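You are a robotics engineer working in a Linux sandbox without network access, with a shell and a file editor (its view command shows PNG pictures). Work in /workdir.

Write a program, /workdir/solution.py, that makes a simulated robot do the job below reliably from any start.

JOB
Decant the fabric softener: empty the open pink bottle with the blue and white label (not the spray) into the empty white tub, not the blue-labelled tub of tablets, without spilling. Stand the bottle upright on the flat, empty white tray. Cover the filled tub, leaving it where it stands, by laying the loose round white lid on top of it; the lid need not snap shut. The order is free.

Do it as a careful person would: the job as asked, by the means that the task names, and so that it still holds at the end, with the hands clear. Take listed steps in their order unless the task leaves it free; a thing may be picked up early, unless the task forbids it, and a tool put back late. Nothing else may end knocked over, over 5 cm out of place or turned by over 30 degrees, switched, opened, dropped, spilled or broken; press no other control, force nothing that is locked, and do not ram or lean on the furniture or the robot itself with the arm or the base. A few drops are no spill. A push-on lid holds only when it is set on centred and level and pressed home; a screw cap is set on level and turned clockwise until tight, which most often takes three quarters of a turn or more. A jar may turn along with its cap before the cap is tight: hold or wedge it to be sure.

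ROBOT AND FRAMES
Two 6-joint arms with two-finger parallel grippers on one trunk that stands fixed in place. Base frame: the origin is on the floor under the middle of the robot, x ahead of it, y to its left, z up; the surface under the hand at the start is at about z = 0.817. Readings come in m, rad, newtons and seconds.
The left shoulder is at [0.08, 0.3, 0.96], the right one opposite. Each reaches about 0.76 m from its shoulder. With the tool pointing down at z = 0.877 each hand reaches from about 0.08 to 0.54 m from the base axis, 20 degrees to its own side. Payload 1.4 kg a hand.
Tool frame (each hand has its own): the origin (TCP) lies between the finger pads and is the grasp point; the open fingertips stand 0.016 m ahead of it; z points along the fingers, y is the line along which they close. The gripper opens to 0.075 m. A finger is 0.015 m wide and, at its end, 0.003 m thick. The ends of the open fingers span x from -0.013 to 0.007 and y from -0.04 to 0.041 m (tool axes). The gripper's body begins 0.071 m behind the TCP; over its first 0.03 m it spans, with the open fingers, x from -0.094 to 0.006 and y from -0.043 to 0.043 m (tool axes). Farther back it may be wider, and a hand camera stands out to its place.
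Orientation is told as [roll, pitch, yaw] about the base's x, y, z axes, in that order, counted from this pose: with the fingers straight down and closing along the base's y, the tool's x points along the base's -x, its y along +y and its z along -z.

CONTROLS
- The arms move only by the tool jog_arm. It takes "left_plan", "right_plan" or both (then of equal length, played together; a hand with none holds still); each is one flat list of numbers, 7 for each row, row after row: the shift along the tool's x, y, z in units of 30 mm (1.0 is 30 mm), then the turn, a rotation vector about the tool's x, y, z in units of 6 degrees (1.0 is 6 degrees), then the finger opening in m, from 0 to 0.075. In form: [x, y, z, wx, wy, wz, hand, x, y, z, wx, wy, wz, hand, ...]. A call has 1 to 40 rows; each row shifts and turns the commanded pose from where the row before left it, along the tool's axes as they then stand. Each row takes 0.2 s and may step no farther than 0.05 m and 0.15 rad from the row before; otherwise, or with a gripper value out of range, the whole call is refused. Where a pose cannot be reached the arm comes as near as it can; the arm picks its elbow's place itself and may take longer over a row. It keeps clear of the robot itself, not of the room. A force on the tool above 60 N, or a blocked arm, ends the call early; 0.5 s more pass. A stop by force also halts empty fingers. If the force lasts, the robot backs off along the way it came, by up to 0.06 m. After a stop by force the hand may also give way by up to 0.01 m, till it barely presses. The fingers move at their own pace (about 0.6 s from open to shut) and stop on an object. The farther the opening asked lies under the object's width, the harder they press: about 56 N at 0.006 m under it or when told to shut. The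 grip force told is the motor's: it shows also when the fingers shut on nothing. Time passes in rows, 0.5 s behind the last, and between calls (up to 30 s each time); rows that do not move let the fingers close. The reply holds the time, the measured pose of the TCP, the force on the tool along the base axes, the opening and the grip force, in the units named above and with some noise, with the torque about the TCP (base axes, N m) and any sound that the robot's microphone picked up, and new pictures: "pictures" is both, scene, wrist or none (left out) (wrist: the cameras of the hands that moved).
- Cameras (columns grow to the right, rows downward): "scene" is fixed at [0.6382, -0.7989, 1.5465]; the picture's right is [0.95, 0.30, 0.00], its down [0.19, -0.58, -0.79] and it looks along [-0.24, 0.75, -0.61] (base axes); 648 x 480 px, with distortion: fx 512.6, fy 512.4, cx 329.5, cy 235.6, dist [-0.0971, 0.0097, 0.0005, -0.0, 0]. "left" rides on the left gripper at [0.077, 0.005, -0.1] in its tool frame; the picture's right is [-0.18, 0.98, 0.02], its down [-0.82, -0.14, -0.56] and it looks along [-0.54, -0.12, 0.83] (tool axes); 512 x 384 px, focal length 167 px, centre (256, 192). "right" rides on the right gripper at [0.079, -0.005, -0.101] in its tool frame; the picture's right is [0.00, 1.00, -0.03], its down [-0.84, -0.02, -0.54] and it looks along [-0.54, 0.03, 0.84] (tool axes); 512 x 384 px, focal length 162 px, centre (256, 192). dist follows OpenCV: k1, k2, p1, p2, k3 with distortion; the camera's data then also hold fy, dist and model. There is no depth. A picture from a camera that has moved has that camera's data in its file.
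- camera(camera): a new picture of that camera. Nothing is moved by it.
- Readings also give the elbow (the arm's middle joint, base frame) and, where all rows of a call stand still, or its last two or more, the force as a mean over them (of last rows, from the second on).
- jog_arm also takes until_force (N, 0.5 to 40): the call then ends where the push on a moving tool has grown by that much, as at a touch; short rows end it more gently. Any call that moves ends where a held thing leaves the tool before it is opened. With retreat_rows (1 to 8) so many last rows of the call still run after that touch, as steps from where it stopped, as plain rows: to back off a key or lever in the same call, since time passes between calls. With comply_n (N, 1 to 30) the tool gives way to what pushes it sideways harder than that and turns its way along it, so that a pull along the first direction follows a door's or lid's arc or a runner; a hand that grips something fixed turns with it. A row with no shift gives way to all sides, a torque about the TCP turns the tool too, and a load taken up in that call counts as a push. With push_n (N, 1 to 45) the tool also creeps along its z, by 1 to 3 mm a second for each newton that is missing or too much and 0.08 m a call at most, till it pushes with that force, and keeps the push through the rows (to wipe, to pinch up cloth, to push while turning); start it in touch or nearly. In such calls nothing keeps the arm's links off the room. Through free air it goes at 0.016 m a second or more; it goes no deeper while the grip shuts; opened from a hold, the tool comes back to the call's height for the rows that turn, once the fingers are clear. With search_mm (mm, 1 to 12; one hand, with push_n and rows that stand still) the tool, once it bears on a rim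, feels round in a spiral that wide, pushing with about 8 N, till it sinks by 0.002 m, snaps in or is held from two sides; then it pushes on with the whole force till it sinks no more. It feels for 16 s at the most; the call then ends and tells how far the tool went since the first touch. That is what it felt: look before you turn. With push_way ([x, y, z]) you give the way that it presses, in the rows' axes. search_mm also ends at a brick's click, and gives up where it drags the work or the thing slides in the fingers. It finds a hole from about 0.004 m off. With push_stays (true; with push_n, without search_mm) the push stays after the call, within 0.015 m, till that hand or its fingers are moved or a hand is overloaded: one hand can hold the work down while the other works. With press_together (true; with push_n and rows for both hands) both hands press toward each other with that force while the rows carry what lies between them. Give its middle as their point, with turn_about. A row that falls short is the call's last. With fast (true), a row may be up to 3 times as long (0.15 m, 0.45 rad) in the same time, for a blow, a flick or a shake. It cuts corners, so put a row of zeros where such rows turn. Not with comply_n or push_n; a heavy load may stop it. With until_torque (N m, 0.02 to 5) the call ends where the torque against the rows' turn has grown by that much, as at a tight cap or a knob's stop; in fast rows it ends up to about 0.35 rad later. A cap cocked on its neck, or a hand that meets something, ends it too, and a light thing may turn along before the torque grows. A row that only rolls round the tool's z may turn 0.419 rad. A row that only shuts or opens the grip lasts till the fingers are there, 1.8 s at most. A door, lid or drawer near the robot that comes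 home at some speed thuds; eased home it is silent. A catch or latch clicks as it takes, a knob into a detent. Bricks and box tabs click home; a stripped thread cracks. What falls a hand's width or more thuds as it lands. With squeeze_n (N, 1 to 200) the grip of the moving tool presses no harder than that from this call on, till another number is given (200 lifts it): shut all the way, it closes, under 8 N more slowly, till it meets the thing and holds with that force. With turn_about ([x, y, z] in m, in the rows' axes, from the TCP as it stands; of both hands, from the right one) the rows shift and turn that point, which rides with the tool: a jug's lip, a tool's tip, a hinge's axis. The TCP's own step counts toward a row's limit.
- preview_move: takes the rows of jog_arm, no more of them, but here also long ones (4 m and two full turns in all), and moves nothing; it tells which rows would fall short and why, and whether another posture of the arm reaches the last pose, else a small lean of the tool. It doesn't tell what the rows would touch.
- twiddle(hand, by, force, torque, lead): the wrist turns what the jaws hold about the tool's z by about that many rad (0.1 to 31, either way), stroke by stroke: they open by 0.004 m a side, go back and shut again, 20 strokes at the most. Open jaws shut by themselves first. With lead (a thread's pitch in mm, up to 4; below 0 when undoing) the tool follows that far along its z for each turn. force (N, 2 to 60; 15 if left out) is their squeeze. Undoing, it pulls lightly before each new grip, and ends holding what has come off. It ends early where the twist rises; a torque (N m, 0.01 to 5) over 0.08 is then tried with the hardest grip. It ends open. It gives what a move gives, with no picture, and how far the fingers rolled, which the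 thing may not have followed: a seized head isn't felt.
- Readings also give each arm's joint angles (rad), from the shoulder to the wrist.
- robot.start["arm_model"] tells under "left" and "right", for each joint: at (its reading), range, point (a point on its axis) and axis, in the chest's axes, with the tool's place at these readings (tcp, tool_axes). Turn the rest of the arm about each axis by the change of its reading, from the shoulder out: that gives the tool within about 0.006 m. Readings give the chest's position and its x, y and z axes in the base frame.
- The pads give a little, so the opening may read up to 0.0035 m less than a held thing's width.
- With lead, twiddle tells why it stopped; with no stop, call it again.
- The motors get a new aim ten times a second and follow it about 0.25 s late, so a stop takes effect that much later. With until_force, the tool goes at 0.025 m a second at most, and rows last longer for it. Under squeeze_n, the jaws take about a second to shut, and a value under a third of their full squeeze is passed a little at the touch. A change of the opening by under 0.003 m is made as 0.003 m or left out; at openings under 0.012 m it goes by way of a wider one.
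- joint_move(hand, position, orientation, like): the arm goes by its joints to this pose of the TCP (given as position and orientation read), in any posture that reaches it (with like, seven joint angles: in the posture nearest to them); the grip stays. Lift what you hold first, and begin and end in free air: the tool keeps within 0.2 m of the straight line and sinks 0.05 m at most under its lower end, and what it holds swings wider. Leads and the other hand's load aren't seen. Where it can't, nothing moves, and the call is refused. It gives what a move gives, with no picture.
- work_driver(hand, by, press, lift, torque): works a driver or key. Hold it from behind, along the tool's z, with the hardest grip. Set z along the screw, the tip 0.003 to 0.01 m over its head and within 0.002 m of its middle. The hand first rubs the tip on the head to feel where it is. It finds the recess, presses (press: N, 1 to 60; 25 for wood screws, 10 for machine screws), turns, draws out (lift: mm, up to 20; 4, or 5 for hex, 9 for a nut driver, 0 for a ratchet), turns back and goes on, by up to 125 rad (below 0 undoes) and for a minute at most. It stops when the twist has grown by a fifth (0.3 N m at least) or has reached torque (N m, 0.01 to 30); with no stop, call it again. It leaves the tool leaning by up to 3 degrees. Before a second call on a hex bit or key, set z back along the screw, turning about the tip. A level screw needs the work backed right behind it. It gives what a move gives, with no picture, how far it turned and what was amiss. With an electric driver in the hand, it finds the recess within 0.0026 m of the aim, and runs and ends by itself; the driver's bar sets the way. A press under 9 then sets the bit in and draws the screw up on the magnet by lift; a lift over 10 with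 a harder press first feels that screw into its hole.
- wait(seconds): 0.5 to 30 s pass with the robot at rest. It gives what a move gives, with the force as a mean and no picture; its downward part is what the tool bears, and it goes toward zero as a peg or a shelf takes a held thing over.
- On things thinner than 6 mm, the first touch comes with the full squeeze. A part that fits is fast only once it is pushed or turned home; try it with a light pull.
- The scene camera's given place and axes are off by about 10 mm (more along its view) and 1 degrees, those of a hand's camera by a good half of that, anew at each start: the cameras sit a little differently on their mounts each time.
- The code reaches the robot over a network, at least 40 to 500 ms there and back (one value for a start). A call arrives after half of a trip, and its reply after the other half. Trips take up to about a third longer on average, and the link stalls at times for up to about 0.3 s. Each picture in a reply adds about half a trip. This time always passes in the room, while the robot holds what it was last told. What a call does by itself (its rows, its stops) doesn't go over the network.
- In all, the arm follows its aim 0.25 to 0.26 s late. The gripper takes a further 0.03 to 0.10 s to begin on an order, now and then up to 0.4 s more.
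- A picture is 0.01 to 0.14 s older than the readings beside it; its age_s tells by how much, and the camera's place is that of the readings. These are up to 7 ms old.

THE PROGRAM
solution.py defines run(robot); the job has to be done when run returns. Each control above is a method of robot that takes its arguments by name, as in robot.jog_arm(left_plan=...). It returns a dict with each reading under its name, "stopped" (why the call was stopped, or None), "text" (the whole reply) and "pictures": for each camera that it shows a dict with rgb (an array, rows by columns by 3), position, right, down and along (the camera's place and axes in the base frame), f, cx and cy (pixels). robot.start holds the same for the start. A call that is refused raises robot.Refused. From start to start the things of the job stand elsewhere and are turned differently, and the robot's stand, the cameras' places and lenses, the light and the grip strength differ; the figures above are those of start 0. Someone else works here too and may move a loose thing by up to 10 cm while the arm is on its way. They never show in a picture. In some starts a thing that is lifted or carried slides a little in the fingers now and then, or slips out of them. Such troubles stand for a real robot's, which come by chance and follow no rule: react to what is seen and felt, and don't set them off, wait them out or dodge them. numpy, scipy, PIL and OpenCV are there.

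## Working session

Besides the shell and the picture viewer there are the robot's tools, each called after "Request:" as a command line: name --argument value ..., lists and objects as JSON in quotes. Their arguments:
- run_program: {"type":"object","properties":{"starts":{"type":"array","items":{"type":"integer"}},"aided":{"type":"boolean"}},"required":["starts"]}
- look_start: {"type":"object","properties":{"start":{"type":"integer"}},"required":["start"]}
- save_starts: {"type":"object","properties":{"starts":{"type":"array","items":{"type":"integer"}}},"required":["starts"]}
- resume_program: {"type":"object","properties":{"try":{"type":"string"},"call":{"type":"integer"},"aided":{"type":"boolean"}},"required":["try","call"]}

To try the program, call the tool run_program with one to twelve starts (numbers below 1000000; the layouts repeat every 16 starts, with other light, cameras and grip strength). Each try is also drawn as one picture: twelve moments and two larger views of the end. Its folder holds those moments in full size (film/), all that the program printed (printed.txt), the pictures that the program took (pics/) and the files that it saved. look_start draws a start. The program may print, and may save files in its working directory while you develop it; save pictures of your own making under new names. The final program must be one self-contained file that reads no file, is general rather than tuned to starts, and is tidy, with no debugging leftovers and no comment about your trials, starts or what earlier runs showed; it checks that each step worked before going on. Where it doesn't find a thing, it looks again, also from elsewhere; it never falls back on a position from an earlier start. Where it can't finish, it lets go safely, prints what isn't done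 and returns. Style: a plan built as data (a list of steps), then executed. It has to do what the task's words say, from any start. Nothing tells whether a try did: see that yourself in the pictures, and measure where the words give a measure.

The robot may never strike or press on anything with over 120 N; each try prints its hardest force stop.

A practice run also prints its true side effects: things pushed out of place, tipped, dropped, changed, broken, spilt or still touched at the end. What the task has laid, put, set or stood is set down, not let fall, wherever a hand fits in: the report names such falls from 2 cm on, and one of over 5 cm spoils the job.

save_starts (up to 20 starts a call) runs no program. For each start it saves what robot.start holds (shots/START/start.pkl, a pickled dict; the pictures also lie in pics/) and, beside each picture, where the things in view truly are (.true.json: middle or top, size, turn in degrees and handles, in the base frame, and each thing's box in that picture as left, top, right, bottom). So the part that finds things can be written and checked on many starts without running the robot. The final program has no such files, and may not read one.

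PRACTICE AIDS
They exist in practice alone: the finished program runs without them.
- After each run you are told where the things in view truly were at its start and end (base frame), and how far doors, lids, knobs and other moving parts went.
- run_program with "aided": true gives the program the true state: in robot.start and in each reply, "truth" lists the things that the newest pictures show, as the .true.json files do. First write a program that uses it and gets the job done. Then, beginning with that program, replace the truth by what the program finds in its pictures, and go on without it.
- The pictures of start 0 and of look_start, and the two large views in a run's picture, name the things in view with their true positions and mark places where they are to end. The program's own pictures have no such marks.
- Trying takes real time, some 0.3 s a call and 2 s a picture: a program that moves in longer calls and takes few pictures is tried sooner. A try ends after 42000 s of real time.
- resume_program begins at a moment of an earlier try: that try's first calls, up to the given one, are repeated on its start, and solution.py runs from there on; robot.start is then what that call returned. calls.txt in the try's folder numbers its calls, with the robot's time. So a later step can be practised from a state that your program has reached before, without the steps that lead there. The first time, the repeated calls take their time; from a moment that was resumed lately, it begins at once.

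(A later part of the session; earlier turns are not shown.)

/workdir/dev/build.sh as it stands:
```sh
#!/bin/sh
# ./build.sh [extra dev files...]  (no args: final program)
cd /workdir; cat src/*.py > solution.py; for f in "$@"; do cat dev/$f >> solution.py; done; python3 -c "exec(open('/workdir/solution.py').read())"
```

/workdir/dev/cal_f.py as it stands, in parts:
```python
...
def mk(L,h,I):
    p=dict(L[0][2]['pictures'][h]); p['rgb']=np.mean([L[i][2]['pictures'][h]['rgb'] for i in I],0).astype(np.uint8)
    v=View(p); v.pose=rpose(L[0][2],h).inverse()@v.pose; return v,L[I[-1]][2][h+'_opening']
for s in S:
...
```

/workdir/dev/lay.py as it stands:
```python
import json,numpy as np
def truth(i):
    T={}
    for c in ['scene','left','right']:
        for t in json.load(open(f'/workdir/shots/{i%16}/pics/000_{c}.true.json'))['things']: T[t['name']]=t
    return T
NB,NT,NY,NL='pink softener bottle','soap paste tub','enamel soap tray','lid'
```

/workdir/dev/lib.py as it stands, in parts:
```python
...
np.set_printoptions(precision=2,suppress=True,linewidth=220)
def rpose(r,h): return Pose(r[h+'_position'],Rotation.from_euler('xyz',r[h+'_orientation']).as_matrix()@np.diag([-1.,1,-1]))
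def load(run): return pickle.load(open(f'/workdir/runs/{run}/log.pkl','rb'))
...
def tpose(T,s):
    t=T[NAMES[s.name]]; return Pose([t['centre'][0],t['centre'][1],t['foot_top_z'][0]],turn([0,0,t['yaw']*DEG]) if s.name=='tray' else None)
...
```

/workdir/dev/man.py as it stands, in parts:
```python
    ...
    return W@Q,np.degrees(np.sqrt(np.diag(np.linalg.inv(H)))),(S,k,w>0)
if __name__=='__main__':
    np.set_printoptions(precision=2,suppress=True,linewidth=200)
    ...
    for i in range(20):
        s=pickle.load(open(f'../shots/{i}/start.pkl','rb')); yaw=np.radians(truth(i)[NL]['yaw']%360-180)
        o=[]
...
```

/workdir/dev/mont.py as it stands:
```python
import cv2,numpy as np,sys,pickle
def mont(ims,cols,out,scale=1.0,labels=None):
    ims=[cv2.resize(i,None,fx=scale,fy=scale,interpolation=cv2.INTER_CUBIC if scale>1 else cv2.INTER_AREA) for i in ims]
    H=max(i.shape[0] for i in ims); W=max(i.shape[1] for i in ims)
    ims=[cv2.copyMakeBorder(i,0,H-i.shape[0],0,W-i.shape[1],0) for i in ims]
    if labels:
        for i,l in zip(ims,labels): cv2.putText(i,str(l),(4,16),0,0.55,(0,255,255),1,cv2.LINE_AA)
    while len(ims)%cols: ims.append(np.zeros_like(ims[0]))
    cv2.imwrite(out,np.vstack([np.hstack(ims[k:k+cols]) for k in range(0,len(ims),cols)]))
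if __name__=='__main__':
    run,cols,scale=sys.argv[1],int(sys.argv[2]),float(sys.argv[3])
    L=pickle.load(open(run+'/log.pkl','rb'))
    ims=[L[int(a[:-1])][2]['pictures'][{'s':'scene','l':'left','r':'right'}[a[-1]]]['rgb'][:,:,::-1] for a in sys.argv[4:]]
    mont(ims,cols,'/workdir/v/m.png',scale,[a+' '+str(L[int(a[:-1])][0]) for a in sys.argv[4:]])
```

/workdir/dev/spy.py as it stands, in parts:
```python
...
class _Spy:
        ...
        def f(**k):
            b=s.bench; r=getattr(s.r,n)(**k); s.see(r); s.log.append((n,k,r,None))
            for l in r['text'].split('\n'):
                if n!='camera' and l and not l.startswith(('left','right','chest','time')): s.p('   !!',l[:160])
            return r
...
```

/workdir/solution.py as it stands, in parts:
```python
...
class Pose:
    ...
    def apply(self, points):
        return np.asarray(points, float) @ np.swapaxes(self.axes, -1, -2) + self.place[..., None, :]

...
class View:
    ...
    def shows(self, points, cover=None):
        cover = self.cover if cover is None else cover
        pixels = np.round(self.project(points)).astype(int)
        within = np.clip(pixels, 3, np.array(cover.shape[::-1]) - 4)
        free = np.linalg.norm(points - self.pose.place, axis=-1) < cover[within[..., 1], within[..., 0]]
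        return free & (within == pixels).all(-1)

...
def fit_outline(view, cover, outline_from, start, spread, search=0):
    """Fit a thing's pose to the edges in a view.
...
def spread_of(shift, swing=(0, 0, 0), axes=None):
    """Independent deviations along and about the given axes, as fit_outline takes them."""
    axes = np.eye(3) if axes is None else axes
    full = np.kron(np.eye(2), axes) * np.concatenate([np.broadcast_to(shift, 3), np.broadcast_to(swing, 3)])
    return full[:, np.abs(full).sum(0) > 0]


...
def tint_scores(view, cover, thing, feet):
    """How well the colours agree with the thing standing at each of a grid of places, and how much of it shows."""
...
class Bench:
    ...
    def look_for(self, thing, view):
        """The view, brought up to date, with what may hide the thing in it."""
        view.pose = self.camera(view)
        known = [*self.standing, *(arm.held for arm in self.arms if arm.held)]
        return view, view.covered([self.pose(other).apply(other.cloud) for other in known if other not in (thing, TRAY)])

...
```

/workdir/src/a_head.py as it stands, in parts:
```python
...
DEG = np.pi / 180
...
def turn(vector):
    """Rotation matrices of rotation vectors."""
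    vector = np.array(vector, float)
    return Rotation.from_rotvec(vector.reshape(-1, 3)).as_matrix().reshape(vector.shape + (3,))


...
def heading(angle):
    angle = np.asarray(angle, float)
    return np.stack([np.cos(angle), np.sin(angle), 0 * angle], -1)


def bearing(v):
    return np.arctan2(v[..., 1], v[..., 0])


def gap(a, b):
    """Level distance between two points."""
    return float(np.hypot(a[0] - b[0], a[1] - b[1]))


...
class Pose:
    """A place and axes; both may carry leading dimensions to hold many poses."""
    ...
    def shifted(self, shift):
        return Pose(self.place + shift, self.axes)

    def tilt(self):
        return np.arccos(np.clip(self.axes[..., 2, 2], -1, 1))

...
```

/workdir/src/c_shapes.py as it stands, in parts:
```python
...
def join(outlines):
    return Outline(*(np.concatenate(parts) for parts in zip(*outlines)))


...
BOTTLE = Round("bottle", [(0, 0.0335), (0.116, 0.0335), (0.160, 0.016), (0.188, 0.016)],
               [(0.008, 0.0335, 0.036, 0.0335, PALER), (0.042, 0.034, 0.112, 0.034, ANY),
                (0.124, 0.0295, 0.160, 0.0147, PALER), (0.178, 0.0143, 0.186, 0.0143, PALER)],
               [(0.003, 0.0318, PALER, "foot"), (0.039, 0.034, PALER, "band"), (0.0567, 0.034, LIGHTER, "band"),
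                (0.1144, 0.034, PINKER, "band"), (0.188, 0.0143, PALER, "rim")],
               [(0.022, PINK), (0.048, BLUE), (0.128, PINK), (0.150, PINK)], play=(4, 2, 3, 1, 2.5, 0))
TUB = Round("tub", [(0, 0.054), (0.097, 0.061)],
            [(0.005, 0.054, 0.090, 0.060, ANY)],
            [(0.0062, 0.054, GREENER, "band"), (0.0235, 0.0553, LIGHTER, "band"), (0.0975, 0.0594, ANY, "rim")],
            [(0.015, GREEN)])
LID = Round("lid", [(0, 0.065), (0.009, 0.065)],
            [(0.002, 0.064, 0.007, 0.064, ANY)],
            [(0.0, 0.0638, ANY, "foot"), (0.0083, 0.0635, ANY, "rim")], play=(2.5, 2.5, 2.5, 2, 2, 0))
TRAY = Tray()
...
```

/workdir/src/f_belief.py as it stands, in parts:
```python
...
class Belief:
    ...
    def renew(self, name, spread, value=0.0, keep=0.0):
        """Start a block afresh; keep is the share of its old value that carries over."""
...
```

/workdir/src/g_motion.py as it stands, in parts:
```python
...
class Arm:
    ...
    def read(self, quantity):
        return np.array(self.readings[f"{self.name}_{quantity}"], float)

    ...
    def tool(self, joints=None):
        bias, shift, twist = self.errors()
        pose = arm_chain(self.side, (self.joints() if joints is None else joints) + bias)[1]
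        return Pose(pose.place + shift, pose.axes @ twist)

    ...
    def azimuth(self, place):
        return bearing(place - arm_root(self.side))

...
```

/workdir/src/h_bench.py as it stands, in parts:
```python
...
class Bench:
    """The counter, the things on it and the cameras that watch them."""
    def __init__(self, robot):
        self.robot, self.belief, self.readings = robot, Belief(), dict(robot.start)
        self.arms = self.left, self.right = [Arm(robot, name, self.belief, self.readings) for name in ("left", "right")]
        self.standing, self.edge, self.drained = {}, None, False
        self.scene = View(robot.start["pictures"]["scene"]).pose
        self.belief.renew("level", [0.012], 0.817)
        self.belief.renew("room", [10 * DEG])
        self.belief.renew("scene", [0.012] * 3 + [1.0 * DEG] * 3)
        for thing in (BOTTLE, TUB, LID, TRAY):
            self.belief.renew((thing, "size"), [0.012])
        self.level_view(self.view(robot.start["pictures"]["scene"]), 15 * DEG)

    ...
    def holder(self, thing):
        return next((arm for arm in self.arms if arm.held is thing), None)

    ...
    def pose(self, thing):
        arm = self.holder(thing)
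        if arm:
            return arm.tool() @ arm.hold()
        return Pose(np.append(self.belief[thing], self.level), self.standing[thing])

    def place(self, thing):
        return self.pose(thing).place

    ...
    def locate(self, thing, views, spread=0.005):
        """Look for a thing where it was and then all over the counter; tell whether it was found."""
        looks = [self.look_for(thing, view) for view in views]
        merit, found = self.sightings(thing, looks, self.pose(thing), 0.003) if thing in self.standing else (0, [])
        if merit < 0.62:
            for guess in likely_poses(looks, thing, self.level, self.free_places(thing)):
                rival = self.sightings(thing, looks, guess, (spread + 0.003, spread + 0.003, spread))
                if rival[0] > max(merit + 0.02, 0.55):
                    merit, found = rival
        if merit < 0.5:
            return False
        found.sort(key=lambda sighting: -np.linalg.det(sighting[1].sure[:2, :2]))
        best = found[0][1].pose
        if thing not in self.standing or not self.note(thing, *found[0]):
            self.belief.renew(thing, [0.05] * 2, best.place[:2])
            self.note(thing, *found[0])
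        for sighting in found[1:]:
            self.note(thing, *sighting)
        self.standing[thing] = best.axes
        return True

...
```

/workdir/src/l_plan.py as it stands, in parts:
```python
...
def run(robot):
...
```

```bash
cd /workdir && python3 - <<'E'
s=open('src/h_bench.py').read()
s=s.replace('''        best = found[0][1].pose
        if thing not in self.standing or not self.note''','''        best, known = found[0][1].pose, thing in self.standing
        self.standing[thing] = best.axes
        if not known or not self.note''').replace('''        self.standing[thing] = best.axes
        return True''','''        return True''')
open('src/h_bench.py','w').write(s)
E
cat > dev/mock.py <<'E'
from lib import *
import lib, traceback
class Fake:
    Refused=ValueError
    def __init__(s,st):
        s.start=st; s.P={h:rpose(st,h) for h in('left','right')}; s.o={h:0.075 for h in s.P}; s.n=0; s.rows=0; s.room=9
    def rep(s):
        r={'stopped':None,'text':'','pictures':s.start['pictures']}
        for h,p in s.P.items(): r[h+'_position']=p.place; r[h+'_orientation']=Rotation.from_matrix(p.axes*[-1,1,-1]).as_euler('xyz'); r[h+'_opening']=s.o[h]
        return r
    def camera(s,**k): return s.rep()
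    wait=camera
    def jog_arm(s,**k):
        s.n+=1
        for h in s.P:
            for row in np.reshape(k.get(h+'_plan',[]),(-1,7)):
                assert np.linalg.norm(row[:3])*.03<=.05 and np.linalg.norm(row[3:6])*6*DEG<=.15
                s.P[h]=s.P[h]@Pose(row[:3]*.03,turn(row[3:6]*6*DEG)); s.o[h]=row[6] or (0.064 if s.o[h]>0.05 else 0.009); s.rows+=1
        return s.rep()
def sim(i,rng=None,amt=0.1):
    st=pickle.load(open(f'../shots/{i}/start.pkl','rb')); T=truth(i); P={t:tpose(T,t) for t in (BOTTLE,TUB,LID,TRAY)}; psi=(T[NL]['yaw']%360-180)*DEG; ev=[]; edge=P[LID].place*[1,1,0]-0.039*heading(psi)
    if rng:
        t=[BOTTLE,TUB,LID,TRAY][rng.integers(4)]
        while 1:
            p=P[t].shifted(heading(rng.uniform(0,7))*rng.uniform(0.3,1)*amt); ins=(p.place-edge)@heading(psi)
            if 0.3-t.radius>ins>(0.03 if t is LID else t.radius*.8) and all(gap(p.place,P[o].place)>min(t.radius,.08)+min(o.radius,.08)+0.02 for o in P if o is not t): break
        P[t]=p; ev.append(f'[{t.name}->{p.place[:2]}]')
    class V: pass
    Bench.view=lambda b,*a:V(); Bench.level_view=lambda b,v,*a:v; Bench.calibrate=lambda *a:True; Bench.check_hold=lambda *a:True; Bench.look_for=lambda b,t,v:(v,None)
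    def fe(b,*a): b.belief.renew('room',[1e-3],psi); b.belief.renew('level',[1e-3],P[LID].place[2]); b.edge=heading(psi)*(edge@heading(psi))
    def loc(b,t,*a,**k):
        if t not in b.standing: b.belief.renew(t,[1e-3]*2,P[t].place[:2]); b.standing[t]=P[t].axes
        return True
    Bench.find_edge=fe; Bench.locate=loc
    for k,v in STUBS.items(): setattr(lib,k,v)
    def g(b,arm,t,*a):
        z=arm.tool().axes[:,2]; ev.append('%s:%s p%.0f a%.0f'%(arm.name[0],t.name[0],-np.arcsin(z[2])/DEG,(bearing(z)-arm.azimuth(arm.tool().place))/DEG)); return G0(b,arm,t,*a)
    lib.grasp=g; lib.print=lambda *a:ev.append(' '.join(map(str,a)))
    r=Fake(st); t0=time.time(); w=r.wait
    def wt(**k):
        b=B[-1]
        if b.holder(BOTTLE): ev.append('tilt%.0f'%(b.pose(BOTTLE).tilt()/DEG))
        return w()
    r.wait=wt
    try: lib.run(r)
    except Exception: ev.append(traceback.format_exc()[-700:])
    print(i,'calls',r.n,'rows',r.rows,'%.0fs'%(time.time()-t0),' | '.join(e for k,e in enumerate(ev) if k==0 or e!=ev[k-1]))
G0=lib.grasp; B=[]; I0=Bench.__init__; Bench.__init__=lambda b,r:(B.append(b),I0(b,r))[1]
STUBS={}
if __name__=='__main__':
    if sys.argv[1]=='r':
        for k in range(int(sys.argv[2]),int(sys.argv[3])): print(k,end=': '); sim(k%16,np.random.default_rng(k))
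    else:
        for i in sys.argv[1:]: sim(int(i))
E
cd dev; python3 mock.py $(seq 0 15)
```

```text
0 calls 124 rows 616 1s l:b p19 a-0 | tilt130 | r:l p10 a39
1 calls 110 rows 578 1s l:b p14 a-0 | tilt124 | r:l p12 a38
2 calls 112 rows 581 1s l:b p19 a-0 | tilt127 | r:l p10 a40
3 calls 124 rows 624 1s l:b p19 a-0 | tilt130 | r:l p8 a40
4 calls 124 rows 629 1s l:b p19 a-0 | tilt130 | r:l p8 a40
5 calls 72 rows 343 1s r:b p19 a-0 | tilt130 | the right hand has no free way | not done: stand the bottle on the tray
6 calls 112 rows 592 1s l:b p19 a-0 | tilt130 | r:l p10 a40
7 calls 108 rows 562 1s l:b p19 a0 | tilt130 | r:l p10 a40
8 calls 126 rows 617 1s l:b p19 a0 | tilt130 | r:l p12 a37
9 calls 124 rows 621 1s l:b p19 a-0 | tilt130 | r:l p10 a38
10 calls 159 rows 812 1s r:b p19 a0 | tilt130 | l:b p19 a0 | r:l p10 a38
11 calls 110 rows 572 1s l:b p14 a-0 | tilt127 | r:l p10 a38
12 calls 114 rows 589 1s l:b p19 a-0 | tilt130 | r:l p12 a38
13 calls 110 rows 580 1s l:b p14 a0 | tilt124 | r:l p10 a39
14 calls 111 rows 572 1s l:b p14 a0 | tilt124 | r:l p10 a40
15 calls 122 rows 620 1s l:b p19 a-0 | tilt130 | r:l p8 a39
```

```bash
cd /workdir && dev/build.sh spy.py
```

```text
(no output)
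```

Request:
run_program --starts '[0]' --aided true

```text
start 0: the program ran to its end; ended at 230 s after 150 calls; force stops 0; side effects: none; picture: runs/009_start0/film.png
truly, at the start (base frame, m): pink softener bottle middle [0.628, 0.057, 0.911], turned 9.0 degrees; soap paste tub middle [0.509, -0.071, 0.866], turned 144.0 degrees; enamel soap tray middle [0.615, 0.24, 0.825], turned 156.0 degrees; lid middle [0.465, -0.332, 0.822], turned 175.0 degrees; scrub brush middle [0.701, -0.168, 0.836], turned -150.0 degrees; jaw of peg tray one middle [0.774, 0.192, 0.826], turned to -0.0 degrees (shut 0.0, open 17.0); red clothes peg middle [0.783, 0.188, 0.826], turned -98.0 degrees; jaw of peg tray two middle [0.766, 0.101, 0.826], turned to -0.0 degrees (shut 0.0, open 17.0); jaw of peg tray three middle [0.804, 0.189, 0.826], turned to -0.0 degrees (shut 0.0, open 17.0); beige clothes peg middle [0.776, 0.099, 0.826], turned -93.0 degrees; green clothes peg middle [0.813, 0.186, 0.826], turned -95.0 degrees; tablet drawer middle [0.698, 0.516, 0.646], slid to 0.0 (shut 0.0, open 0.368); wad of soap ends middle [0.762, -0.559, 0.839], turned -95.0 degrees
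truly, at the end (base frame, m): pink softener bottle middle [0.614, 0.239, 0.915], turned 26.0 degrees; soap paste tub middle [0.506, -0.073, 0.866], turned 144.0 degrees; enamel soap tray middle [0.615, 0.24, 0.825], turned 156.0 degrees; lid middle [0.506, -0.073, 0.914], turned -155.0 degrees
truly, parts that move: jaw of peg tray one turns from 0 (shut) to 17 (open) degrees: -0 at the start, -0 to -0 on the way, -0 at the end; jaw of peg tray two turns from 0 (shut) to 17 (open) degrees: -0 at the start, -0 to -0 on the way, -0 at the end; jaw of peg tray three turns from 0 (shut) to 17 (open) degrees: -0 at the start, -0 to -0 on the way, -0 at the end; tablet drawer slides from 0 (shut) to 368 (open) mm: 0 at the start, 0 to 0 on the way, 0 at the end; jaw of peg tray four turns from 0 (shut) to 17 (open) degrees: -0 at the start, -0 to -0 on the way, -0 at the end; jaw of peg tray six turns from 0 (shut) to 17 (open) degrees: -0 at the start, -0 to -0 on the way, -0 at the end; jaw of peg tray five turns from 0 (shut) to 17 (open) degrees: -0 at the start, -0 to -0 on the way, -0 at the end; jaw of peg tray seven turns from 0 (shut) to 17 (open) degrees: -0 at the start, -0 to -0 on the way, -0 at the end
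the bottle is not where it was
```

```bash
cd /workdir && cat runs/009_start0/trace.txt | cut -c1-200
```

```text
  0   0.0 >> prepare_cameras
 10  13.0 >> cameras_ready
 10  13.0 << cameras_ready True
 10  13.0 >> survey
 15  20.5 locate bottle True s0.73/1.0 l0.75/0.9 [0.629 0.055 0.912] tilt 0.0 err [ 1. -2.  1.] ttilt 0
 15  20.5 locate tub True r0.76/1.0 l0.75/1.0 s0.79/1.0 [ 0.51  -0.07   0.865] tilt 0.0 err [ 1.  1. -1.] ttilt 0
 15  20.5 locate lid True r0.80/0.7 s0.76/1.0 l0.89/1.0 [ 0.466 -0.332  0.822] tilt 0.0 err [ 1.  0. -0.] ttilt 0
 15  20.5 locate tray True l0.97/1.0 r0.96/0.9 s0.80/0.7 [0.616 0.239 0.824] tilt 0.0 err [ 1. -1. -1.] ttilt 0
 15  20.5 >> all_found
 15  20.5 << all_found True
 15  20.5 >> take_bottle
 18  30.8 locate bottle True l0.70/1.0 [0.63  0.056 0.911] tilt 0.0 err [ 2. -1. -0.] ttilt 0
 19  33.4 settle left 2.0 w -0.9 room 0.98
 20  33.4 locate bottle True l0.71/1.0 [0.63  0.056 0.911] tilt 0.0 err [ 2. -1. -0.] ttilt 0
 22  37.5 settle left 1.3 w -0.7 room 1.05
 23  37.5 locate bottle False  [0.63  0.056 0.911] tilt 0.0 err [ 2. -1. -0.] ttilt 0
 23  37.5 SETBACK the bottle is not where it was
 23  37.5 >> take_bottle
 25  40.2 locate bottle True l0.70/1.0 [0.63  0.057 0.911] tilt 0.0 err [ 2. -0.  0.] ttilt 0
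 27  44.1 settle left 1.0 w -0.8 room 0.99
 28  44.1 locate bottle True l0.70/1.0 [0.63  0.057 0.911] tilt 0.0 err [ 2. -0. -0.] ttilt 0
 30  48.1 settle left 1.9 w -0.1 room 1.06
 31  48.1 locate bottle True l0.69/0.9 [0.63  0.057 0.911] tilt 0.0 err [ 2. -0. -0.] ttilt 0
 32  50.9 fingers left 0.0644 [0.631 0.056 0.905] az -23 pitch 19 30.9
 37  59.9 settle left 4.6 w 5.0 room 1.14
 38  59.9 hold True l0.63/0.9 [0.631 0.056 0.982] tilt 2.1 err [ 4. -1.  1.] ttilt 2 tcp in thing [ 0. -0. 88.] [-0.94 -0.01 -0.35] op 0.0644
 38  59.9 >> ready_to_pour
 38  59.9 << ready_to_pour True
 38  59.9 >> pour
 41  66.5 hold True l0.62/0.9 [0.573 0.038 0.992] tilt 0.4 err [ 3. -1.  1.] ttilt 1 tcp in thing [ 0. -0. 88.] [-0.93 -0.01 -0.36] op 0.0644
 43  66.5 locate tub True s0.74/1.0 r0.79/1.0 [ 0.511 -0.071  0.865] tilt 0.0 err [ 2.  0. -1.] ttilt 0
 44  69.7 settle left 2.1 w 2.9 room 0.33
 45  72.9 settle left 3.2 w 3.8 room 0.72
 47  75.9 hold True l0.63/0.9 [0.557 0.016 0.974] tilt 44.2 err [ 3. -2.  2.] ttilt 44 tcp in thing [ 1. -0. 88.] [-0.93 -0.01 -0.36] op 0.0644
 49  75.9 locate tub True s0.72/1.0 r0.80/1.0 [ 0.511 -0.071  0.865] tilt 0.0 err [ 2. -0. -1.] ttilt 0
 49  75.9 settle left 4.7 w 4.8 room 0.71
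 51  80.8 settle left 1.6 w 4.3 room 0.73
 53  83.5 settle left 2.4 w 5.2 room 0.72
 55  84.9 hold True l0.58/0.9 [0.564 0.023 0.965] tilt 57.5 err [ 3. -1. -0.] ttilt 57 tcp in thing [ 0. -0. 88.] [-0.93 -0.01 -0.36] op 0.0644
 57  84.9 locate tub True s0.74/1.0 r0.80/1.0 [ 0.511 -0.071  0.865] tilt 0.0 err [ 2. -0. -1.] ttilt 0
 57  84.9 settle left 3.7 w 5.5 room 0.73
 58  88.2 settle left 2.1 w 5.5 room 0.75
 59  89.7 settle left 3.8 w 5.6 room 0.76
 61  91.1 hold True l0.59/0.9 [0.566 0.029 0.964] tilt 69.1 err [ 3. -0.  0.] ttilt 69 tcp in thing [ 0. -0. 88.] [-0.93 -0.01 -0.36] op 0.0644
 63  91.1 locate tub True s0.74/1.0 r0.80/1.0 [ 0.511 -0.071  0.865] tilt 0.0 err [ 2. -0. -1.] ttilt 0
 64  94.3 settle left 3.4 w 4.9 room 0.77
 66  97.2 settle left 0.9 w 4.8 room 0.78
 67  98.6 settle left 3.2 w 4.8 room 0.77
 69 100.1 hold True l0.60/0.9 [0.567 0.029 0.966] tilt 80.9 err [ 3. -1.  1.] ttilt 81 tcp in thing [ 0. -0. 88.] [-0.93 -0.01 -0.36] op 0.0644
 71 100.1 locate tub True s0.75/1.0 r0.80/1.0 [ 0.511 -0.071  0.865] tilt 0.0 err [ 2. -0. -1.] ttilt 0
 72 103.2 settle left 4.8 w 4.6 room 0.73
 73 104.8 settle left 4.9 w 5.6 room 0.71
 75 107.7 settle left 3.7 w 2.9 room 0.67
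 77 109.1 hold True l0.58/0.9 [0.566 0.03  0.978] tilt 93.7 err [ 3. -0.  1.] ttilt 93 tcp in thing [ 0. -0. 88.] [-0.93 -0.01 -0.36] op 0.064
 79 109.1 locate tub True s0.74/1.0 r0.81/1.0 [ 0.511 -0.071  0.865] tilt 0.0 err [ 2. -0. -1.] ttilt 0
 79 109.1 settle left 4.4 w 3.8 room 0.65
 81 114.0 settle left 1.3 w 1.1 room 0.61
 82 115.4 settle left 3.1 w 2.5 room 0.58
 84 116.8 hold True l0.55/0.8 [0.562 0.017 1.001] tilt 104.8 err [ 2. -1.  1.] ttilt 106 tcp in thing [ 0. -0. 87.] [-0.92 -0.01 -0.38] op 0.064
 86 116.8 locate tub True s0.76/1.0 r0.81/1.0 [ 0.511 -0.071  0.865] tilt 0.0 err [ 2. -0. -1.] ttilt 0
 87 120.0 settle left 4.1 w 1.0 room 0.55
 89 122.9 settle left 0.5 w 1.5 room 0.51
 90 124.3 settle left 3.9 w 2.0 room 0.47
 92 125.8 hold True l0.57/0.8 [0.554 0.007 1.017] tilt 118.1 err [ 2. -0.  1.] ttilt 119 tcp in thing [ 0. -0. 87.] [-0.93 -0.   -0.38] op 0.0636
 94 125.8 locate tub True s0.74/1.0 r0.81/1.0 [ 0.511 -0.071  0.865] tilt 0.0 err [ 2. -0. -1.] ttilt 0
 95 129.1 settle left 1.8 w 0.0 room 0.41
 97 131.8 settle left 2.0 w 1.6 room 0.35
 98 133.2 settle left 1.5 w 2.3 room 0.30
100 134.7 hold True l0.60/0.8 [ 0.544 -0.009  1.029] tilt 130.3 err [3. 0. 1.] ttilt 131 tcp in thing [ 0. -0. 88.] [-0.93 -0.   -0.37] op 0.0636
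102 134.7 locate tub True s0.72/1.0 r0.80/1.0 [ 0.511 -0.071  0.865] tilt 0.0 err [ 2. -0. -1.] ttilt 0
102 134.7 settle left 2.5 w 2.1 room 0.23
104 149.3 >> bottle_emptied
104 149.3 << bottle_emptied True
104 149.3 >> stand_bottle
108 154.4 locate tray True s0.86/0.9 r0.95/0.8 [0.616 0.239 0.824] tilt 0.0 err [ 1. -1. -1.] ttilt 0
110 158.3 hold True l0.61/0.9 [0.619 0.238 0.945] tilt 0.7 err [ 4. -1. -2.] ttilt 1 tcp in thing [ 0. -0. 88.] [-0.93 -0.   -0.36] op 0.0636
112 162.2 settle left 0.8 w 0.5 room 1.03
116 167.6 unload [0.617 0.239 0.916] tilt 0.2 err [ 4. -0. -2.] ttilt 0
117 169.2 fingers left 0.0749 [0.616 0.239 0.909] az -6 pitch 21 0.0
118 172.3 >> bottle_on_tray
121 172.3 locate tray True l0.90/0.8 s0.78/0.9 r0.77/0.6 [0.617 0.24  0.824] tilt 0.0 err [ 2. -0. -1.] ttilt 0
121 172.3 locate bottle True l0.77/1.0 s0.77/1.0 r0.82/0.9 [0.617 0.239 0.911] tilt 0.0 err [ 3.  0. -4.] ttilt 0
121 172.3 << bottle_on_tray True
121 172.3 >> take_lid
125 180.0 locate lid True r0.76/1.0 s0.79/0.9 [ 0.467 -0.332  0.821] tilt 0.0 err [ 2. -0. -1.] ttilt 0
128 186.2 locate lid True s0.79/1.0 r0.70/0.6 [ 0.468 -0.333  0.821] tilt 0.0 err [ 3. -1. -1.] ttilt 0
129 189.5 settle right 1.1 w -0.4 room 0.15
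130 191.4 settle right 1.9 w 0.2 room 0.16
131 194.2 fingers right 0.0109 [ 0.408 -0.328  0.827] az 32 pitch 10 18.5
134 196.8 hold True s0.83/0.9 r0.91/0.5 [ 0.463 -0.33   0.872] tilt 12.0 err [ 2. -0. -1.] ttilt 12 tcp in thing [-60.   3.   5.] [-0.02  1.    0.  ] op 0.0086
134 196.8 >> lid_in_hand
134 196.8 << lid_in_hand True
134 196.8 >> lay_lid
137 201.7 locate tub True s0.74/1.0 l0.81/1.0 [ 0.511 -0.071  0.865] tilt 0.0 err [ 2. -0. -1.] ttilt 0
141 207.9 hold True l0.84/0.9 s0.76/0.7 r0.79/0.4 [ 0.514 -0.069  0.959] tilt 8.9 err [2. 1. 0.] ttilt 9 tcp in thing [-60.   3.   4.] [-0.02  1.    0.02] op 0.0086
141 207.9 locate tub True r0.72/0.8 l0.80/0.8 s0.71/0.5 [ 0.511 -0.071  0.865] tilt 0.0 err [ 2.  0. -1.] ttilt 0
142 211.9 settle right 1.0 w 1.4 room 0.39
145 211.9 hold True l0.88/0.9 s0.72/0.8 r0.83/0.4 [ 0.515 -0.068  0.936] tilt 8.7 err [ 1.  1. -0.] ttilt 8 tcp in thing [-60.   3.   4.] [-0.02  1.    0.03] op 0.0086
145 211.9 locate tub True r0.71/0.7 l0.82/0.7 s0.77/0.4 [ 0.511 -0.071  0.865] tilt 0.0 err [ 2.  0. -1.] ttilt 0
146 215.4 settle right 0.7 w 0.5 room 0.33
147 217.1 fingers right 0.0168 [ 0.463 -0.096  0.931] az 62 pitch 4 0.1
149 225.8 >> tub_covered
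149 225.8 << tub_covered True
149 225.8 >> clear_hands
150 229.4 >> hands_clear
150 229.4 << hands_clear True
150 229.4 cpu 13
```

View /workdir/runs/009_start0/film.png

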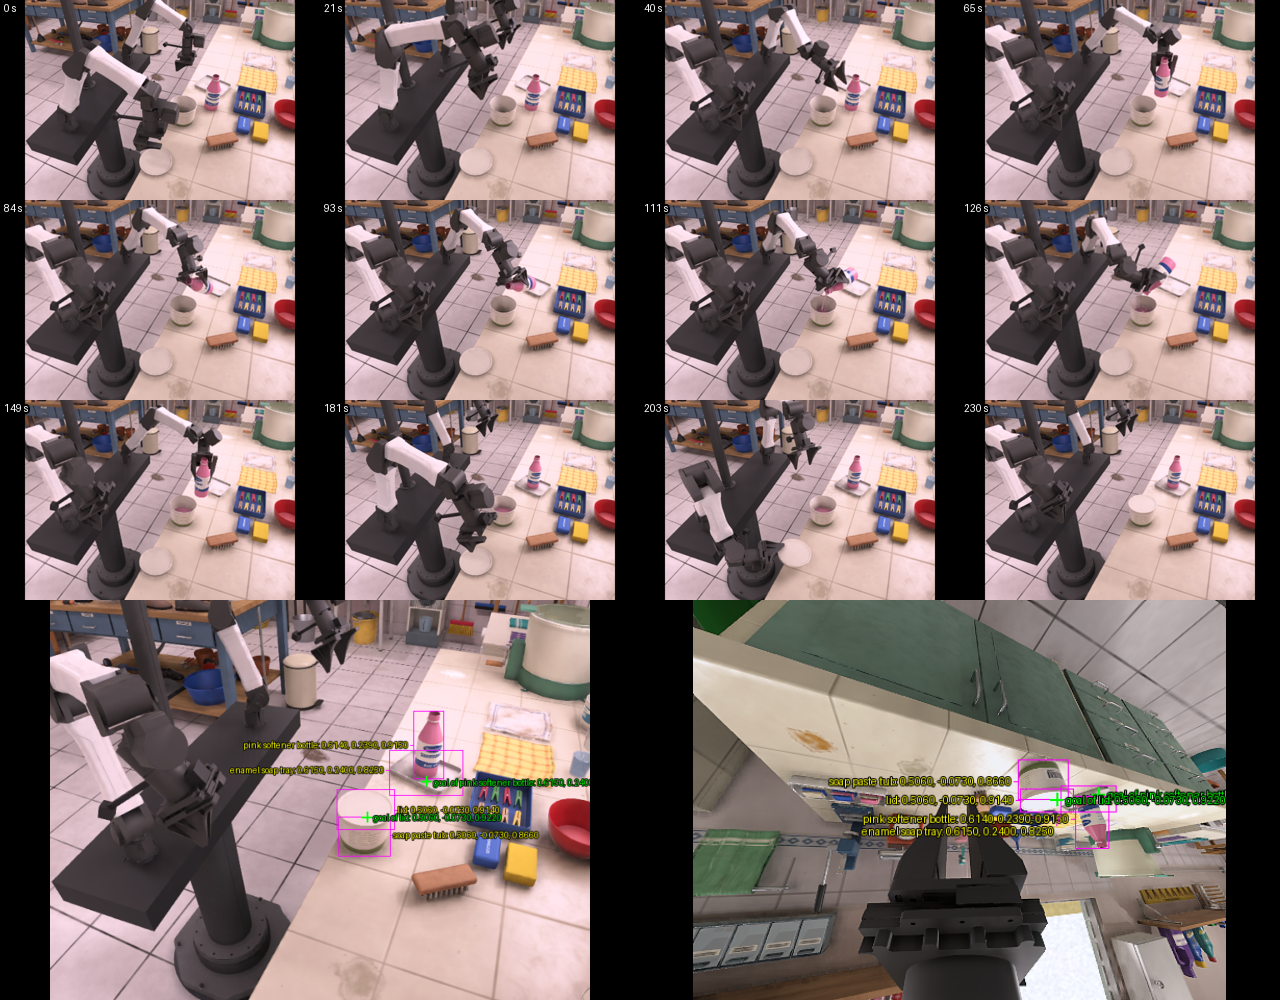

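```bash
cd /workdir
cat > dev/replay.py <<'E'
from lib import *
import lib
class End(BaseException): pass
class Replay:
    Refused=ValueError
    def __init__(s,run,stop=10**9): s.L=load(run); s.start=s.L[0][2]; s.i=0; s.stop=stop; s.last=s.start
    def camera(s,camera):
        if s.i>=s.stop: raise End
        j=s.i+1
        while j<len(s.L) and s.L[j][0]!='camera': s.last=s.L[j][2]; B[-1].readings.update(s.last); j+=1
        if j>=len(s.L) or s.L[j][1]['camera']!=camera: print('diverged at',j); raise End
        s.i=j; return s.L[j][2]
    def jog_arm(s,**k):
        if s.i>=s.stop: raise End
        if s.i+1<len(s.L) and s.L[s.i+1][0]!='camera': s.i+=1; s.last=s.L[s.i][2]
        return s.last
    wait=jog_arm
B=[]; VS={}; I0=Bench.__init__; V0=Bench.view
def _i(b,r): B.append(b); I0(b,r)
def _v(b,*a): v=V0(b,*a); VS[b.robot.i]=v; return v
Bench.__init__=_i; Bench.view=_v
def upto(run,i):
    try: lib.run(Replay(run,i))
    except End: pass
    return B[-1]
E
cd dev; python3 - <<'E'
from replay import *
b=upto('009_start0',23); v,c=b.look_for(BOTTLE,VS[23]); p=b.pose(BOTTLE)
print(v.shows(p.apply(BOTTLE.cloud),c).mean()); f=fit_outline(v,c,BOTTLE.outline,p,spread_of(0.003),1500); print(f.support,f.shown,tint_scores(v,c,BOTTLE,f.pose.place[None,None]))
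E
```

```text
the bottle is not where it was
0.8229166666666666
0.6862268968389094 0.8832116788321168 (array([[0.3]]), array([[1.]]))
```

Request:
run_program --starts '[1,2,3,10,13,23]' --aided true

```text
start 1: the program ran to its end; ended at 203 s after 168 calls; force stops 0; side effects: none; picture: runs/010_start1/film.png
truly, at the start (base frame, m): pink softener bottle middle [0.556, 0.148, 0.904], turned 100.0 degrees; soap paste tub middle [0.628, -0.097, 0.859], turned -146.0 degrees; enamel soap tray middle [0.648, 0.295, 0.818], turned 155.0 degrees; lid middle [0.516, -0.284, 0.815], turned 177.0 degrees; jaw of peg tray one middle [0.812, 0.247, 0.819], turned to -0.0 degrees (shut 0.0, open 17.0); red clothes peg middle [0.82, 0.244, 0.819], turned -97.0 degrees; jaw of peg tray two middle [0.806, 0.157, 0.819], turned to -0.0 degrees (shut 0.0, open 17.0); scrub brush middle [0.823, -0.18, 0.829], turned -89.0 degrees; beige clothes peg middle [0.815, 0.154, 0.819], turned -91.0 degrees
truly, at the end (base frame, m): pink softener bottle middle [0.649, 0.292, 0.908], turned 116.0 degrees; soap paste tub middle [0.627, -0.097, 0.859], turned -147.0 degrees; enamel soap tray middle [0.648, 0.295, 0.818], turned 155.0 degrees; lid middle [0.627, -0.097, 0.908], turned -168.0 degrees
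truly, parts that move: jaw of peg tray one turns from 0 (shut) to 17 (open) degrees: -0 at the start, -0 to -0 on the way, -0 at the end; jaw of peg tray two turns from 0 (shut) to 17 (open) degrees: -0 at the start, -0 to -0 on the way, -0 at the end; jaw of peg tray four turns from 0 (shut) to 17 (open) degrees: -0 at the start, -0 to -0 on the way, -0 at the end; jaw of peg tray three turns from 0 (shut) to 17 (open) degrees: -0 at the start, -0 to -0 on the way, -0 at the end; jaw of peg tray six turns from 0 (shut) to 17 (open) degrees: -0 at the start, -0 to -0 on the way, -0 at the end; jaw of peg tray eight turns from 0 (shut) to 17 (open) degrees: -0 at the start, -0 to -0 on the way, -0 at the end; jaw of peg tray five turns from 0 (shut) to 17 (open) degrees: -0 at the start, -0 to -0 on the way, -0 at the end; jaw of peg tray seven turns from 0 (shut) to 17 (open) degrees: -0 at the start, -0 to -0 on the way, -0 at the end
the bottle is not where it was
the bottle is not where it was

start 2: the program ran to its end; ended at 199 s after 168 calls; force stops 0; side effects: none; picture: runs/010_start2/film.png
truly, at the start (base frame, m): pink softener bottle middle [0.675, 0.109, 0.921], turned 180.0 degrees; soap paste tub middle [0.634, -0.05, 0.875], turned -138.0 degrees; enamel soap tray middle [0.556, 0.273, 0.835], turned -169.0 degrees; lid middle [0.48, -0.302, 0.831], turned 176.0 degrees; scrub brush middle [0.728, -0.17, 0.846], turned -58.0 degrees; jaw of peg tray one middle [0.785, 0.224, 0.836], turned to -0.0 degrees (shut 0.0, open 17.0); red clothes peg middle [0.794, 0.221, 0.836], turned -98.0 degrees; jaw of peg tray two middle [0.778, 0.134, 0.836], turned to -0.0 degrees (shut 0.0, open 17.0); beige clothes peg middle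 [0.787, 0.132, 0.836], turned -93.0 degrees; jaw of peg tray three middle [0.815, 0.222, 0.836], turned to -0.0 degrees (shut 0.0, open 17.0); green clothes peg middle [0.823, 0.219, 0.836], turned -95.0 degrees; jaw of peg tray four middle [0.808, 0.132, 0.836], turned to -0.0 degrees (shut 0.0, open 17.0)
truly, at the end (base frame, m): pink softener bottle middle [0.557, 0.272, 0.925], turned -166.0 degrees; soap paste tub middle [0.634, -0.05, 0.875], turned -138.0 degrees; enamel soap tray middle [0.556, 0.273, 0.835], turned -169.0 degrees; lid middle [0.638, -0.048, 0.927], turned -166.0 degrees
truly, parts that move: jaw of peg tray one turns from 0 (shut) to 17 (open) degrees: -0 at the start, -0 to -0 on the way, -0 at the end; jaw of peg tray two turns from 0 (shut) to 17 (open) degrees: -0 at the start, -0 to -0 on the way, -0 at the end; jaw of peg tray three turns from 0 (shut) to 17 (open) degrees: -0 at the start, -0 to -0 on the way, -0 at the end; jaw of peg tray four turns from 0 (shut) to 17 (open) degrees: -0 at the start, -0 to -0 on the way, -0 at the end; jaw of peg tray six turns from 0 (shut) to 17 (open) degrees: -0 at the start, -0 to -0 on the way, -0 at the end; jaw of peg tray eight turns from 0 (shut) to 17 (open) degrees: -0 at the start, -0 to -0 on the way, -0 at the end; jaw of peg tray five turns from 0 (shut) to 17 (open) degrees: -0 at the start, -0 to -0 on the way, -0 at the end; right counter door turns from 0 (shut) to 105 (open) degrees: 0 at the start, 0 to 0 on the way, 0 at the end

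start 3: the program ran to its end; ended at 231 s after 156 calls; force stops 0; side effects: none; picture: runs/010_start3/film.png
truly, at the start (base frame, m): pink softener bottle middle [0.552, 0.135, 0.915], turned -122.0 degrees; soap paste tub middle [0.544, -0.01, 0.869], turned 29.0 degrees; enamel soap tray middle [0.525, 0.335, 0.829], turned 25.0 degrees; lid middle [0.529, -0.213, 0.825], turned -173.0 degrees; jaw of peg tray one middle [0.727, 0.361, 0.83], turned to -0.0 degrees (shut 0.0, open 17.0); jaw of peg tray two middle [0.739, 0.271, 0.83], turned to -0.0 degrees (shut 0.0, open 17.0); red clothes peg middle [0.737, 0.359, 0.83], turned -86.0 degrees; beige clothes peg middle [0.749, 0.271, 0.83], turned -81.0 degrees; jaw of peg tray three middle [0.757, 0.364, 0.83], turned to -0.0 degrees (shut 0.0, open 17.0); jaw of peg tray four middle [0.768, 0.275, 0.83], turned to -0.0 degrees (shut 0.0, open 17.0); green clothes peg middle [0.767, 0.363, 0.83], turned -82.0 degrees; yellow clothes peg middle [0.778, 0.274, 0.83], turned -84.0 degrees; peg tray middle [0.783, 0.32, 0.838], turned -83.0 degrees; jaw of peg tray five middle [0.788, 0.367, 0.83], turned to -0.0 degrees (shut 0.0, open 17.0); blue soap bar middle [0.759, 0.129, 0.836], turned -81.0 degrees; jaw of peg tray six middle [0.798, 0.278, 0.83], turned to -0.0 degrees (shut 0.0, open 17.0)
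truly, at the end (base frame, m): pink softener bottle middle [0.531, 0.336, 0.919], turned -104.0 degrees; soap paste tub middle [0.544, -0.01, 0.869], turned 29.0 degrees; enamel soap tray middle [0.525, 0.335, 0.829], turned 25.0 degrees; lid middle [0.546, -0.011, 0.92], turned -155.0 degrees
truly, parts that move: jaw of peg tray one turns from 0 (shut) to 17 (open) degrees: -0 at the start, -0 to -0 on the way, -0 at the end; jaw of peg tray two turns from 0 (shut) to 17 (open) degrees: -0 at the start, -0 to -0 on the way, -0 at the end; jaw of peg tray three turns from 0 (shut) to 17 (open) degrees: -0 at the start, -0 to -0 on the way, -0 at the end; jaw of peg tray four turns from 0 (shut) to 17 (open) degrees: -0 at the start, -0 to -0 on the way, -0 at the end; jaw of peg tray five turns from 0 (shut) to 17 (open) degrees: -0 at the start, -0 to -0 on the way, -0 at the end; jaw of peg tray six turns from 0 (shut) to 17 (open) degrees: -0 at the start, -0 to -0 on the way, -0 at the end; jaw of peg tray eight turns from 0 (shut) to 17 (open) degrees: -0 at the start, -0 to -0 on the way, -0 at the end; right counter door turns from 0 (shut) to 105 (open) degrees: 0 at the start, 0 to 0 on the way, 0 at the end

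start 10: the program ran to its end; ended at 118 s after 97 calls; force stops 0; side effects: softener is still touched; picture: runs/010_start10/film.png
truly, at the start (base frame, m): pink softener bottle middle [0.702, -0.044, 0.917], turned -87.0 degrees; soap paste tub middle [0.589, -0.207, 0.872], turned -170.0 degrees; enamel soap tray middle [0.659, 0.175, 0.831], turned -11.0 degrees; lid middle [0.494, -0.386, 0.828], turned 174.0 degrees; scrub brush middle [0.771, -0.307, 0.842], turned -72.0 degrees; tablet drawer middle [0.741, 0.458, 0.652], slid to 0.0 (shut 0.0, open 0.368); blue soap bar middle [0.802, -0.109, 0.838], turned -81.0 degrees
truly, at the end (base frame, m): pink softener bottle middle [0.584, -0.337, 1.002], turned -56.0 degrees; soap paste tub middle [0.589, -0.207, 0.872], turned -170.0 degrees; enamel soap tray middle [0.659, 0.175, 0.831], turned -11.0 degrees; lid middle [0.494, -0.386, 0.828], turned 174.0 degrees; scrub brush middle [0.771, -0.307, 0.842], turned -72.0 degrees; blue soap bar middle [0.802, -0.109, 0.838], turned -81.0 degrees; wad of soap ends middle [0.786, -0.618, 0.845], turned -96.0 degrees; yellow sponge middle [0.896, -0.124, 0.837]; wad of soap ends middle [0.778, -0.695, 0.845], turned -96.0 degrees; soap ends tray middle [0.778, -0.695, 0.838], turned -96.0 degrees
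truly, parts that move: tablet drawer slides from 0 (shut) to 368 (open) mm: 0 at the start, 0 to 0 on the way, 0 at the end; jaw of peg tray one turns from 0 (shut) to 17 (open) degrees: -0 at the start, -0 to -0 on the way, -0 at the end; jaw of peg tray two turns from 0 (shut) to 17 (open) degrees: -0 at the start, -0 to -0 on the way, -0 at the end; jaw of peg tray four turns from 0 (shut) to 17 (open) degrees: -0 at the start, -0 to -0 on the way, -0 at the end; jaw of peg tray six turns from 0 (shut) to 17 (open) degrees: -0 at the start, -0 to -0 on the way, -0 at the end; jaw of peg tray eight turns from 0 (shut) to 17 (open) degrees: -0 at the start, -0 to -0 on the way, -0 at the end
the right hand has no free way
the right hand has no free way
the right hand has no free way
not done: stand the bottle on the tray

start 13: the program ran to its end; ended at 226 s after 167 calls; force stops 0; side effects: none; picture: runs/010_start13/film.png
truly, at the start (base frame, m): pink softener bottle middle [0.534, 0.109, 0.908], turned 85.0 degrees; soap paste tub middle [0.59, -0.146, 0.863], turned -63.0 degrees; enamel soap tray middle [0.552, 0.286, 0.822], turned -112.0 degrees; lid middle [0.509, -0.332, 0.819], turned -178.0 degrees; scrub brush middle [0.726, -0.178, 0.833], turned -68.0 degrees; jaw of peg tray one middle [0.758, 0.222, 0.823], turned to -0.0 degrees (shut 0.0, open 17.0); red clothes peg middle [0.767, 0.22, 0.823], turned -92.0 degrees; jaw of peg tray three middle [0.787, 0.223, 0.823], turned to -0.0 degrees (shut 0.0, open 17.0); jaw of peg tray two middle [0.76, 0.132, 0.823], turned to -0.0 degrees (shut 0.0, open 17.0); green clothes peg middle [0.797, 0.221, 0.823], turned -89.0 degrees; beige clothes peg middle [0.77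, 0.131, 0.823], turned -87.0 degrees; tablet drawer middle [0.646, 0.536, 0.643], slid to 0.0 (shut 0.0, open 0.368); blue soap bar middle [0.753, -0.054, 0.829], turned -57.0 degrees; jaw of peg tray four middle [0.79, 0.133, 0.823], turned to -0.0 degrees (shut 0.0, open 17.0); jaw of peg tray five middle [0.817, 0.224, 0.823], turned to -0.0 degrees (shut 0.0, open 17.0); peg tray middle [0.808, 0.177, 0.832], turned -88.0 degrees
truly, at the end (base frame, m): pink softener bottle middle [0.552, 0.286, 0.912], turned 111.0 degrees; soap paste tub middle [0.589, -0.147, 0.863], turned -63.0 degrees; enamel soap tray middle [0.552, 0.286, 0.822], turned -112.0 degrees; lid middle [0.589, -0.147, 0.912], turned -164.0 degrees
truly, parts that move: jaw of peg tray one turns from 0 (shut) to 17 (open) degrees: -0 at the start, -0 to -0 on the way, -0 at the end; jaw of peg tray three turns from 0 (shut) to 17 (open) degrees: -0 at the start, -0 to -0 on the way, -0 at the end; jaw of peg tray two turns from 0 (shut) to 17 (open) degrees: -0 at the start, -0 to -0 on the way, -0 at the end; tablet drawer slides from 0 (shut) to 368 (open) mm: 0 at the start, 0 to 0 on the way, 0 at the end; jaw of peg tray four turns from 0 (shut) to 17 (open) degrees: -0 at the start, -0 to -0 on the way, -0 at the end; jaw of peg tray five turns from 0 (shut) to 17 (open) degrees: -0 at the start, -0 to -0 on the way, -0 at the end; jaw of peg tray six turns from 0 (shut) to 17 (open) degrees: -0 at the start, -0 to -0 on the way, -0 at the end; jaw of peg tray seven turns from 0 (shut) to 17 (open) degrees: -0 at the start, -0 to -0 on the way, -0 at the end

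start 23: the program ran to its end; ended at 44 s after 37 calls; force stops 0; side effects: none; picture: runs/010_start23/film.png
truly, at the start (base frame, m): pink softener bottle middle [0.509, 0.081, 0.908], turned -67.0 degrees; soap paste tub middle [0.573, -0.097, 0.862], turned 92.0 degrees; enamel soap tray middle [0.54, 0.242, 0.822], turned -161.0 degrees; lid middle [0.523, -0.269, 0.819], turned -176.0 degrees; jaw of peg tray one middle [0.753, 0.293, 0.823], turned to -0.0 degrees (shut 0.0, open 17.0); red clothes peg middle [0.763, 0.291, 0.823], turned -90.0 degrees; jaw of peg tray two middle [0.759, 0.203, 0.823], turned to -0.0 degrees (shut 0.0, open 17.0); beige clothes peg middle [0.768, 0.202, 0.823], turned -85.0 degrees; jaw of peg tray three middle [0.783, 0.295, 0.823], turned to -0.0 degrees (shut 0.0, open 17.0); green clothes peg middle [0.792, 0.294, 0.823], turned -87.0 degrees; jaw of peg tray four middle [0.789, 0.205, 0.823], turned to -0.0 degrees (shut 0.0, open 17.0); blue soap bar middle [0.736, 0.065, 0.829], turned -93.0 degrees; peg tray middle [0.805, 0.249, 0.831], turned -86.0 degrees; yellow clothes peg middle [0.798, 0.203, 0.823], turned -89.0 degrees; jaw of peg tray five middle [0.813, 0.297, 0.823], turned to -0.0 degrees (shut 0.0, open 17.0); red clothes peg middle [0.822, 0.296, 0.823], turned -84.0 degrees
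truly, at the end (base frame, m): pink softener bottle middle [0.509, 0.081, 0.908], turned -67.0 degrees; soap paste tub middle [0.573, -0.097, 0.862], turned 92.0 degrees; enamel soap tray middle [0.54, 0.242, 0.822], turned -161.0 degrees; lid middle [0.523, -0.269, 0.819], turned -176.0 degrees; blue soap bar middle [0.736, 0.065, 0.829], turned -93.0 degrees; jaw of peg tray two middle [0.759, 0.203, 0.823], turned to -0.0 degrees (shut 0.0, open 17.0); beige clothes peg middle [0.768, 0.202, 0.823], turned -85.0 degrees; jaw of peg tray four middle [0.789, 0.205, 0.823], turned to -0.0 degrees (shut 0.0, open 17.0); yellow clothes peg middle [0.798, 0.203, 0.823], turned -89.0 degrees; jaw of peg tray one middle [0.753, 0.293, 0.823], turned to -0.0 degrees (shut 0.0, open 17.0); red clothes peg middle [0.763, 0.291, 0.823], turned -90.0 degrees; jaw of peg tray six middle [0.818, 0.207, 0.823], turned to -0.0 degrees (shut 0.0, open 17.0); peg tray middle [0.805, 0.249, 0.831], turned -86.0 degrees; beige clothes peg middle [0.828, 0.206, 0.823], turned -86.0 degrees; jaw of peg tray three middle [0.783, 0.295, 0.823], turned to -0.0 degrees (shut 0.0, open 17.0); green clothes peg middle [0.792, 0.294, 0.823], turned -87.0 degrees
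truly, parts that move: jaw of peg tray one turns from 0 (shut) to 17 (open) degrees: -0 at the start, -0 to -0 on the way, -0 at the end; jaw of peg tray two turns from 0 (shut) to 17 (open) degrees: -0 at the start, -0 to -0 on the way, -0 at the end; jaw of peg tray three turns from 0 (shut) to 17 (open) degrees: -0 at the start, -0 to -0 on the way, -0 at the end; jaw of peg tray four turns from 0 (shut) to 17 (open) degrees: -0 at the start, -0 to -0 on the way, -0 at the end; jaw of peg tray five turns from 0 (shut) to 17 (open) degrees: -0 at the start, -0 to -0 on the way, -0 at the end; jaw of peg tray six turns from 0 (shut) to 17 (open) degrees: -0 at the start, -0 to -0 on the way, -0 at the end
the bottle is not where it was
the bottle is not where it was
the bottle is not where it was
not done: take up the bottle
```

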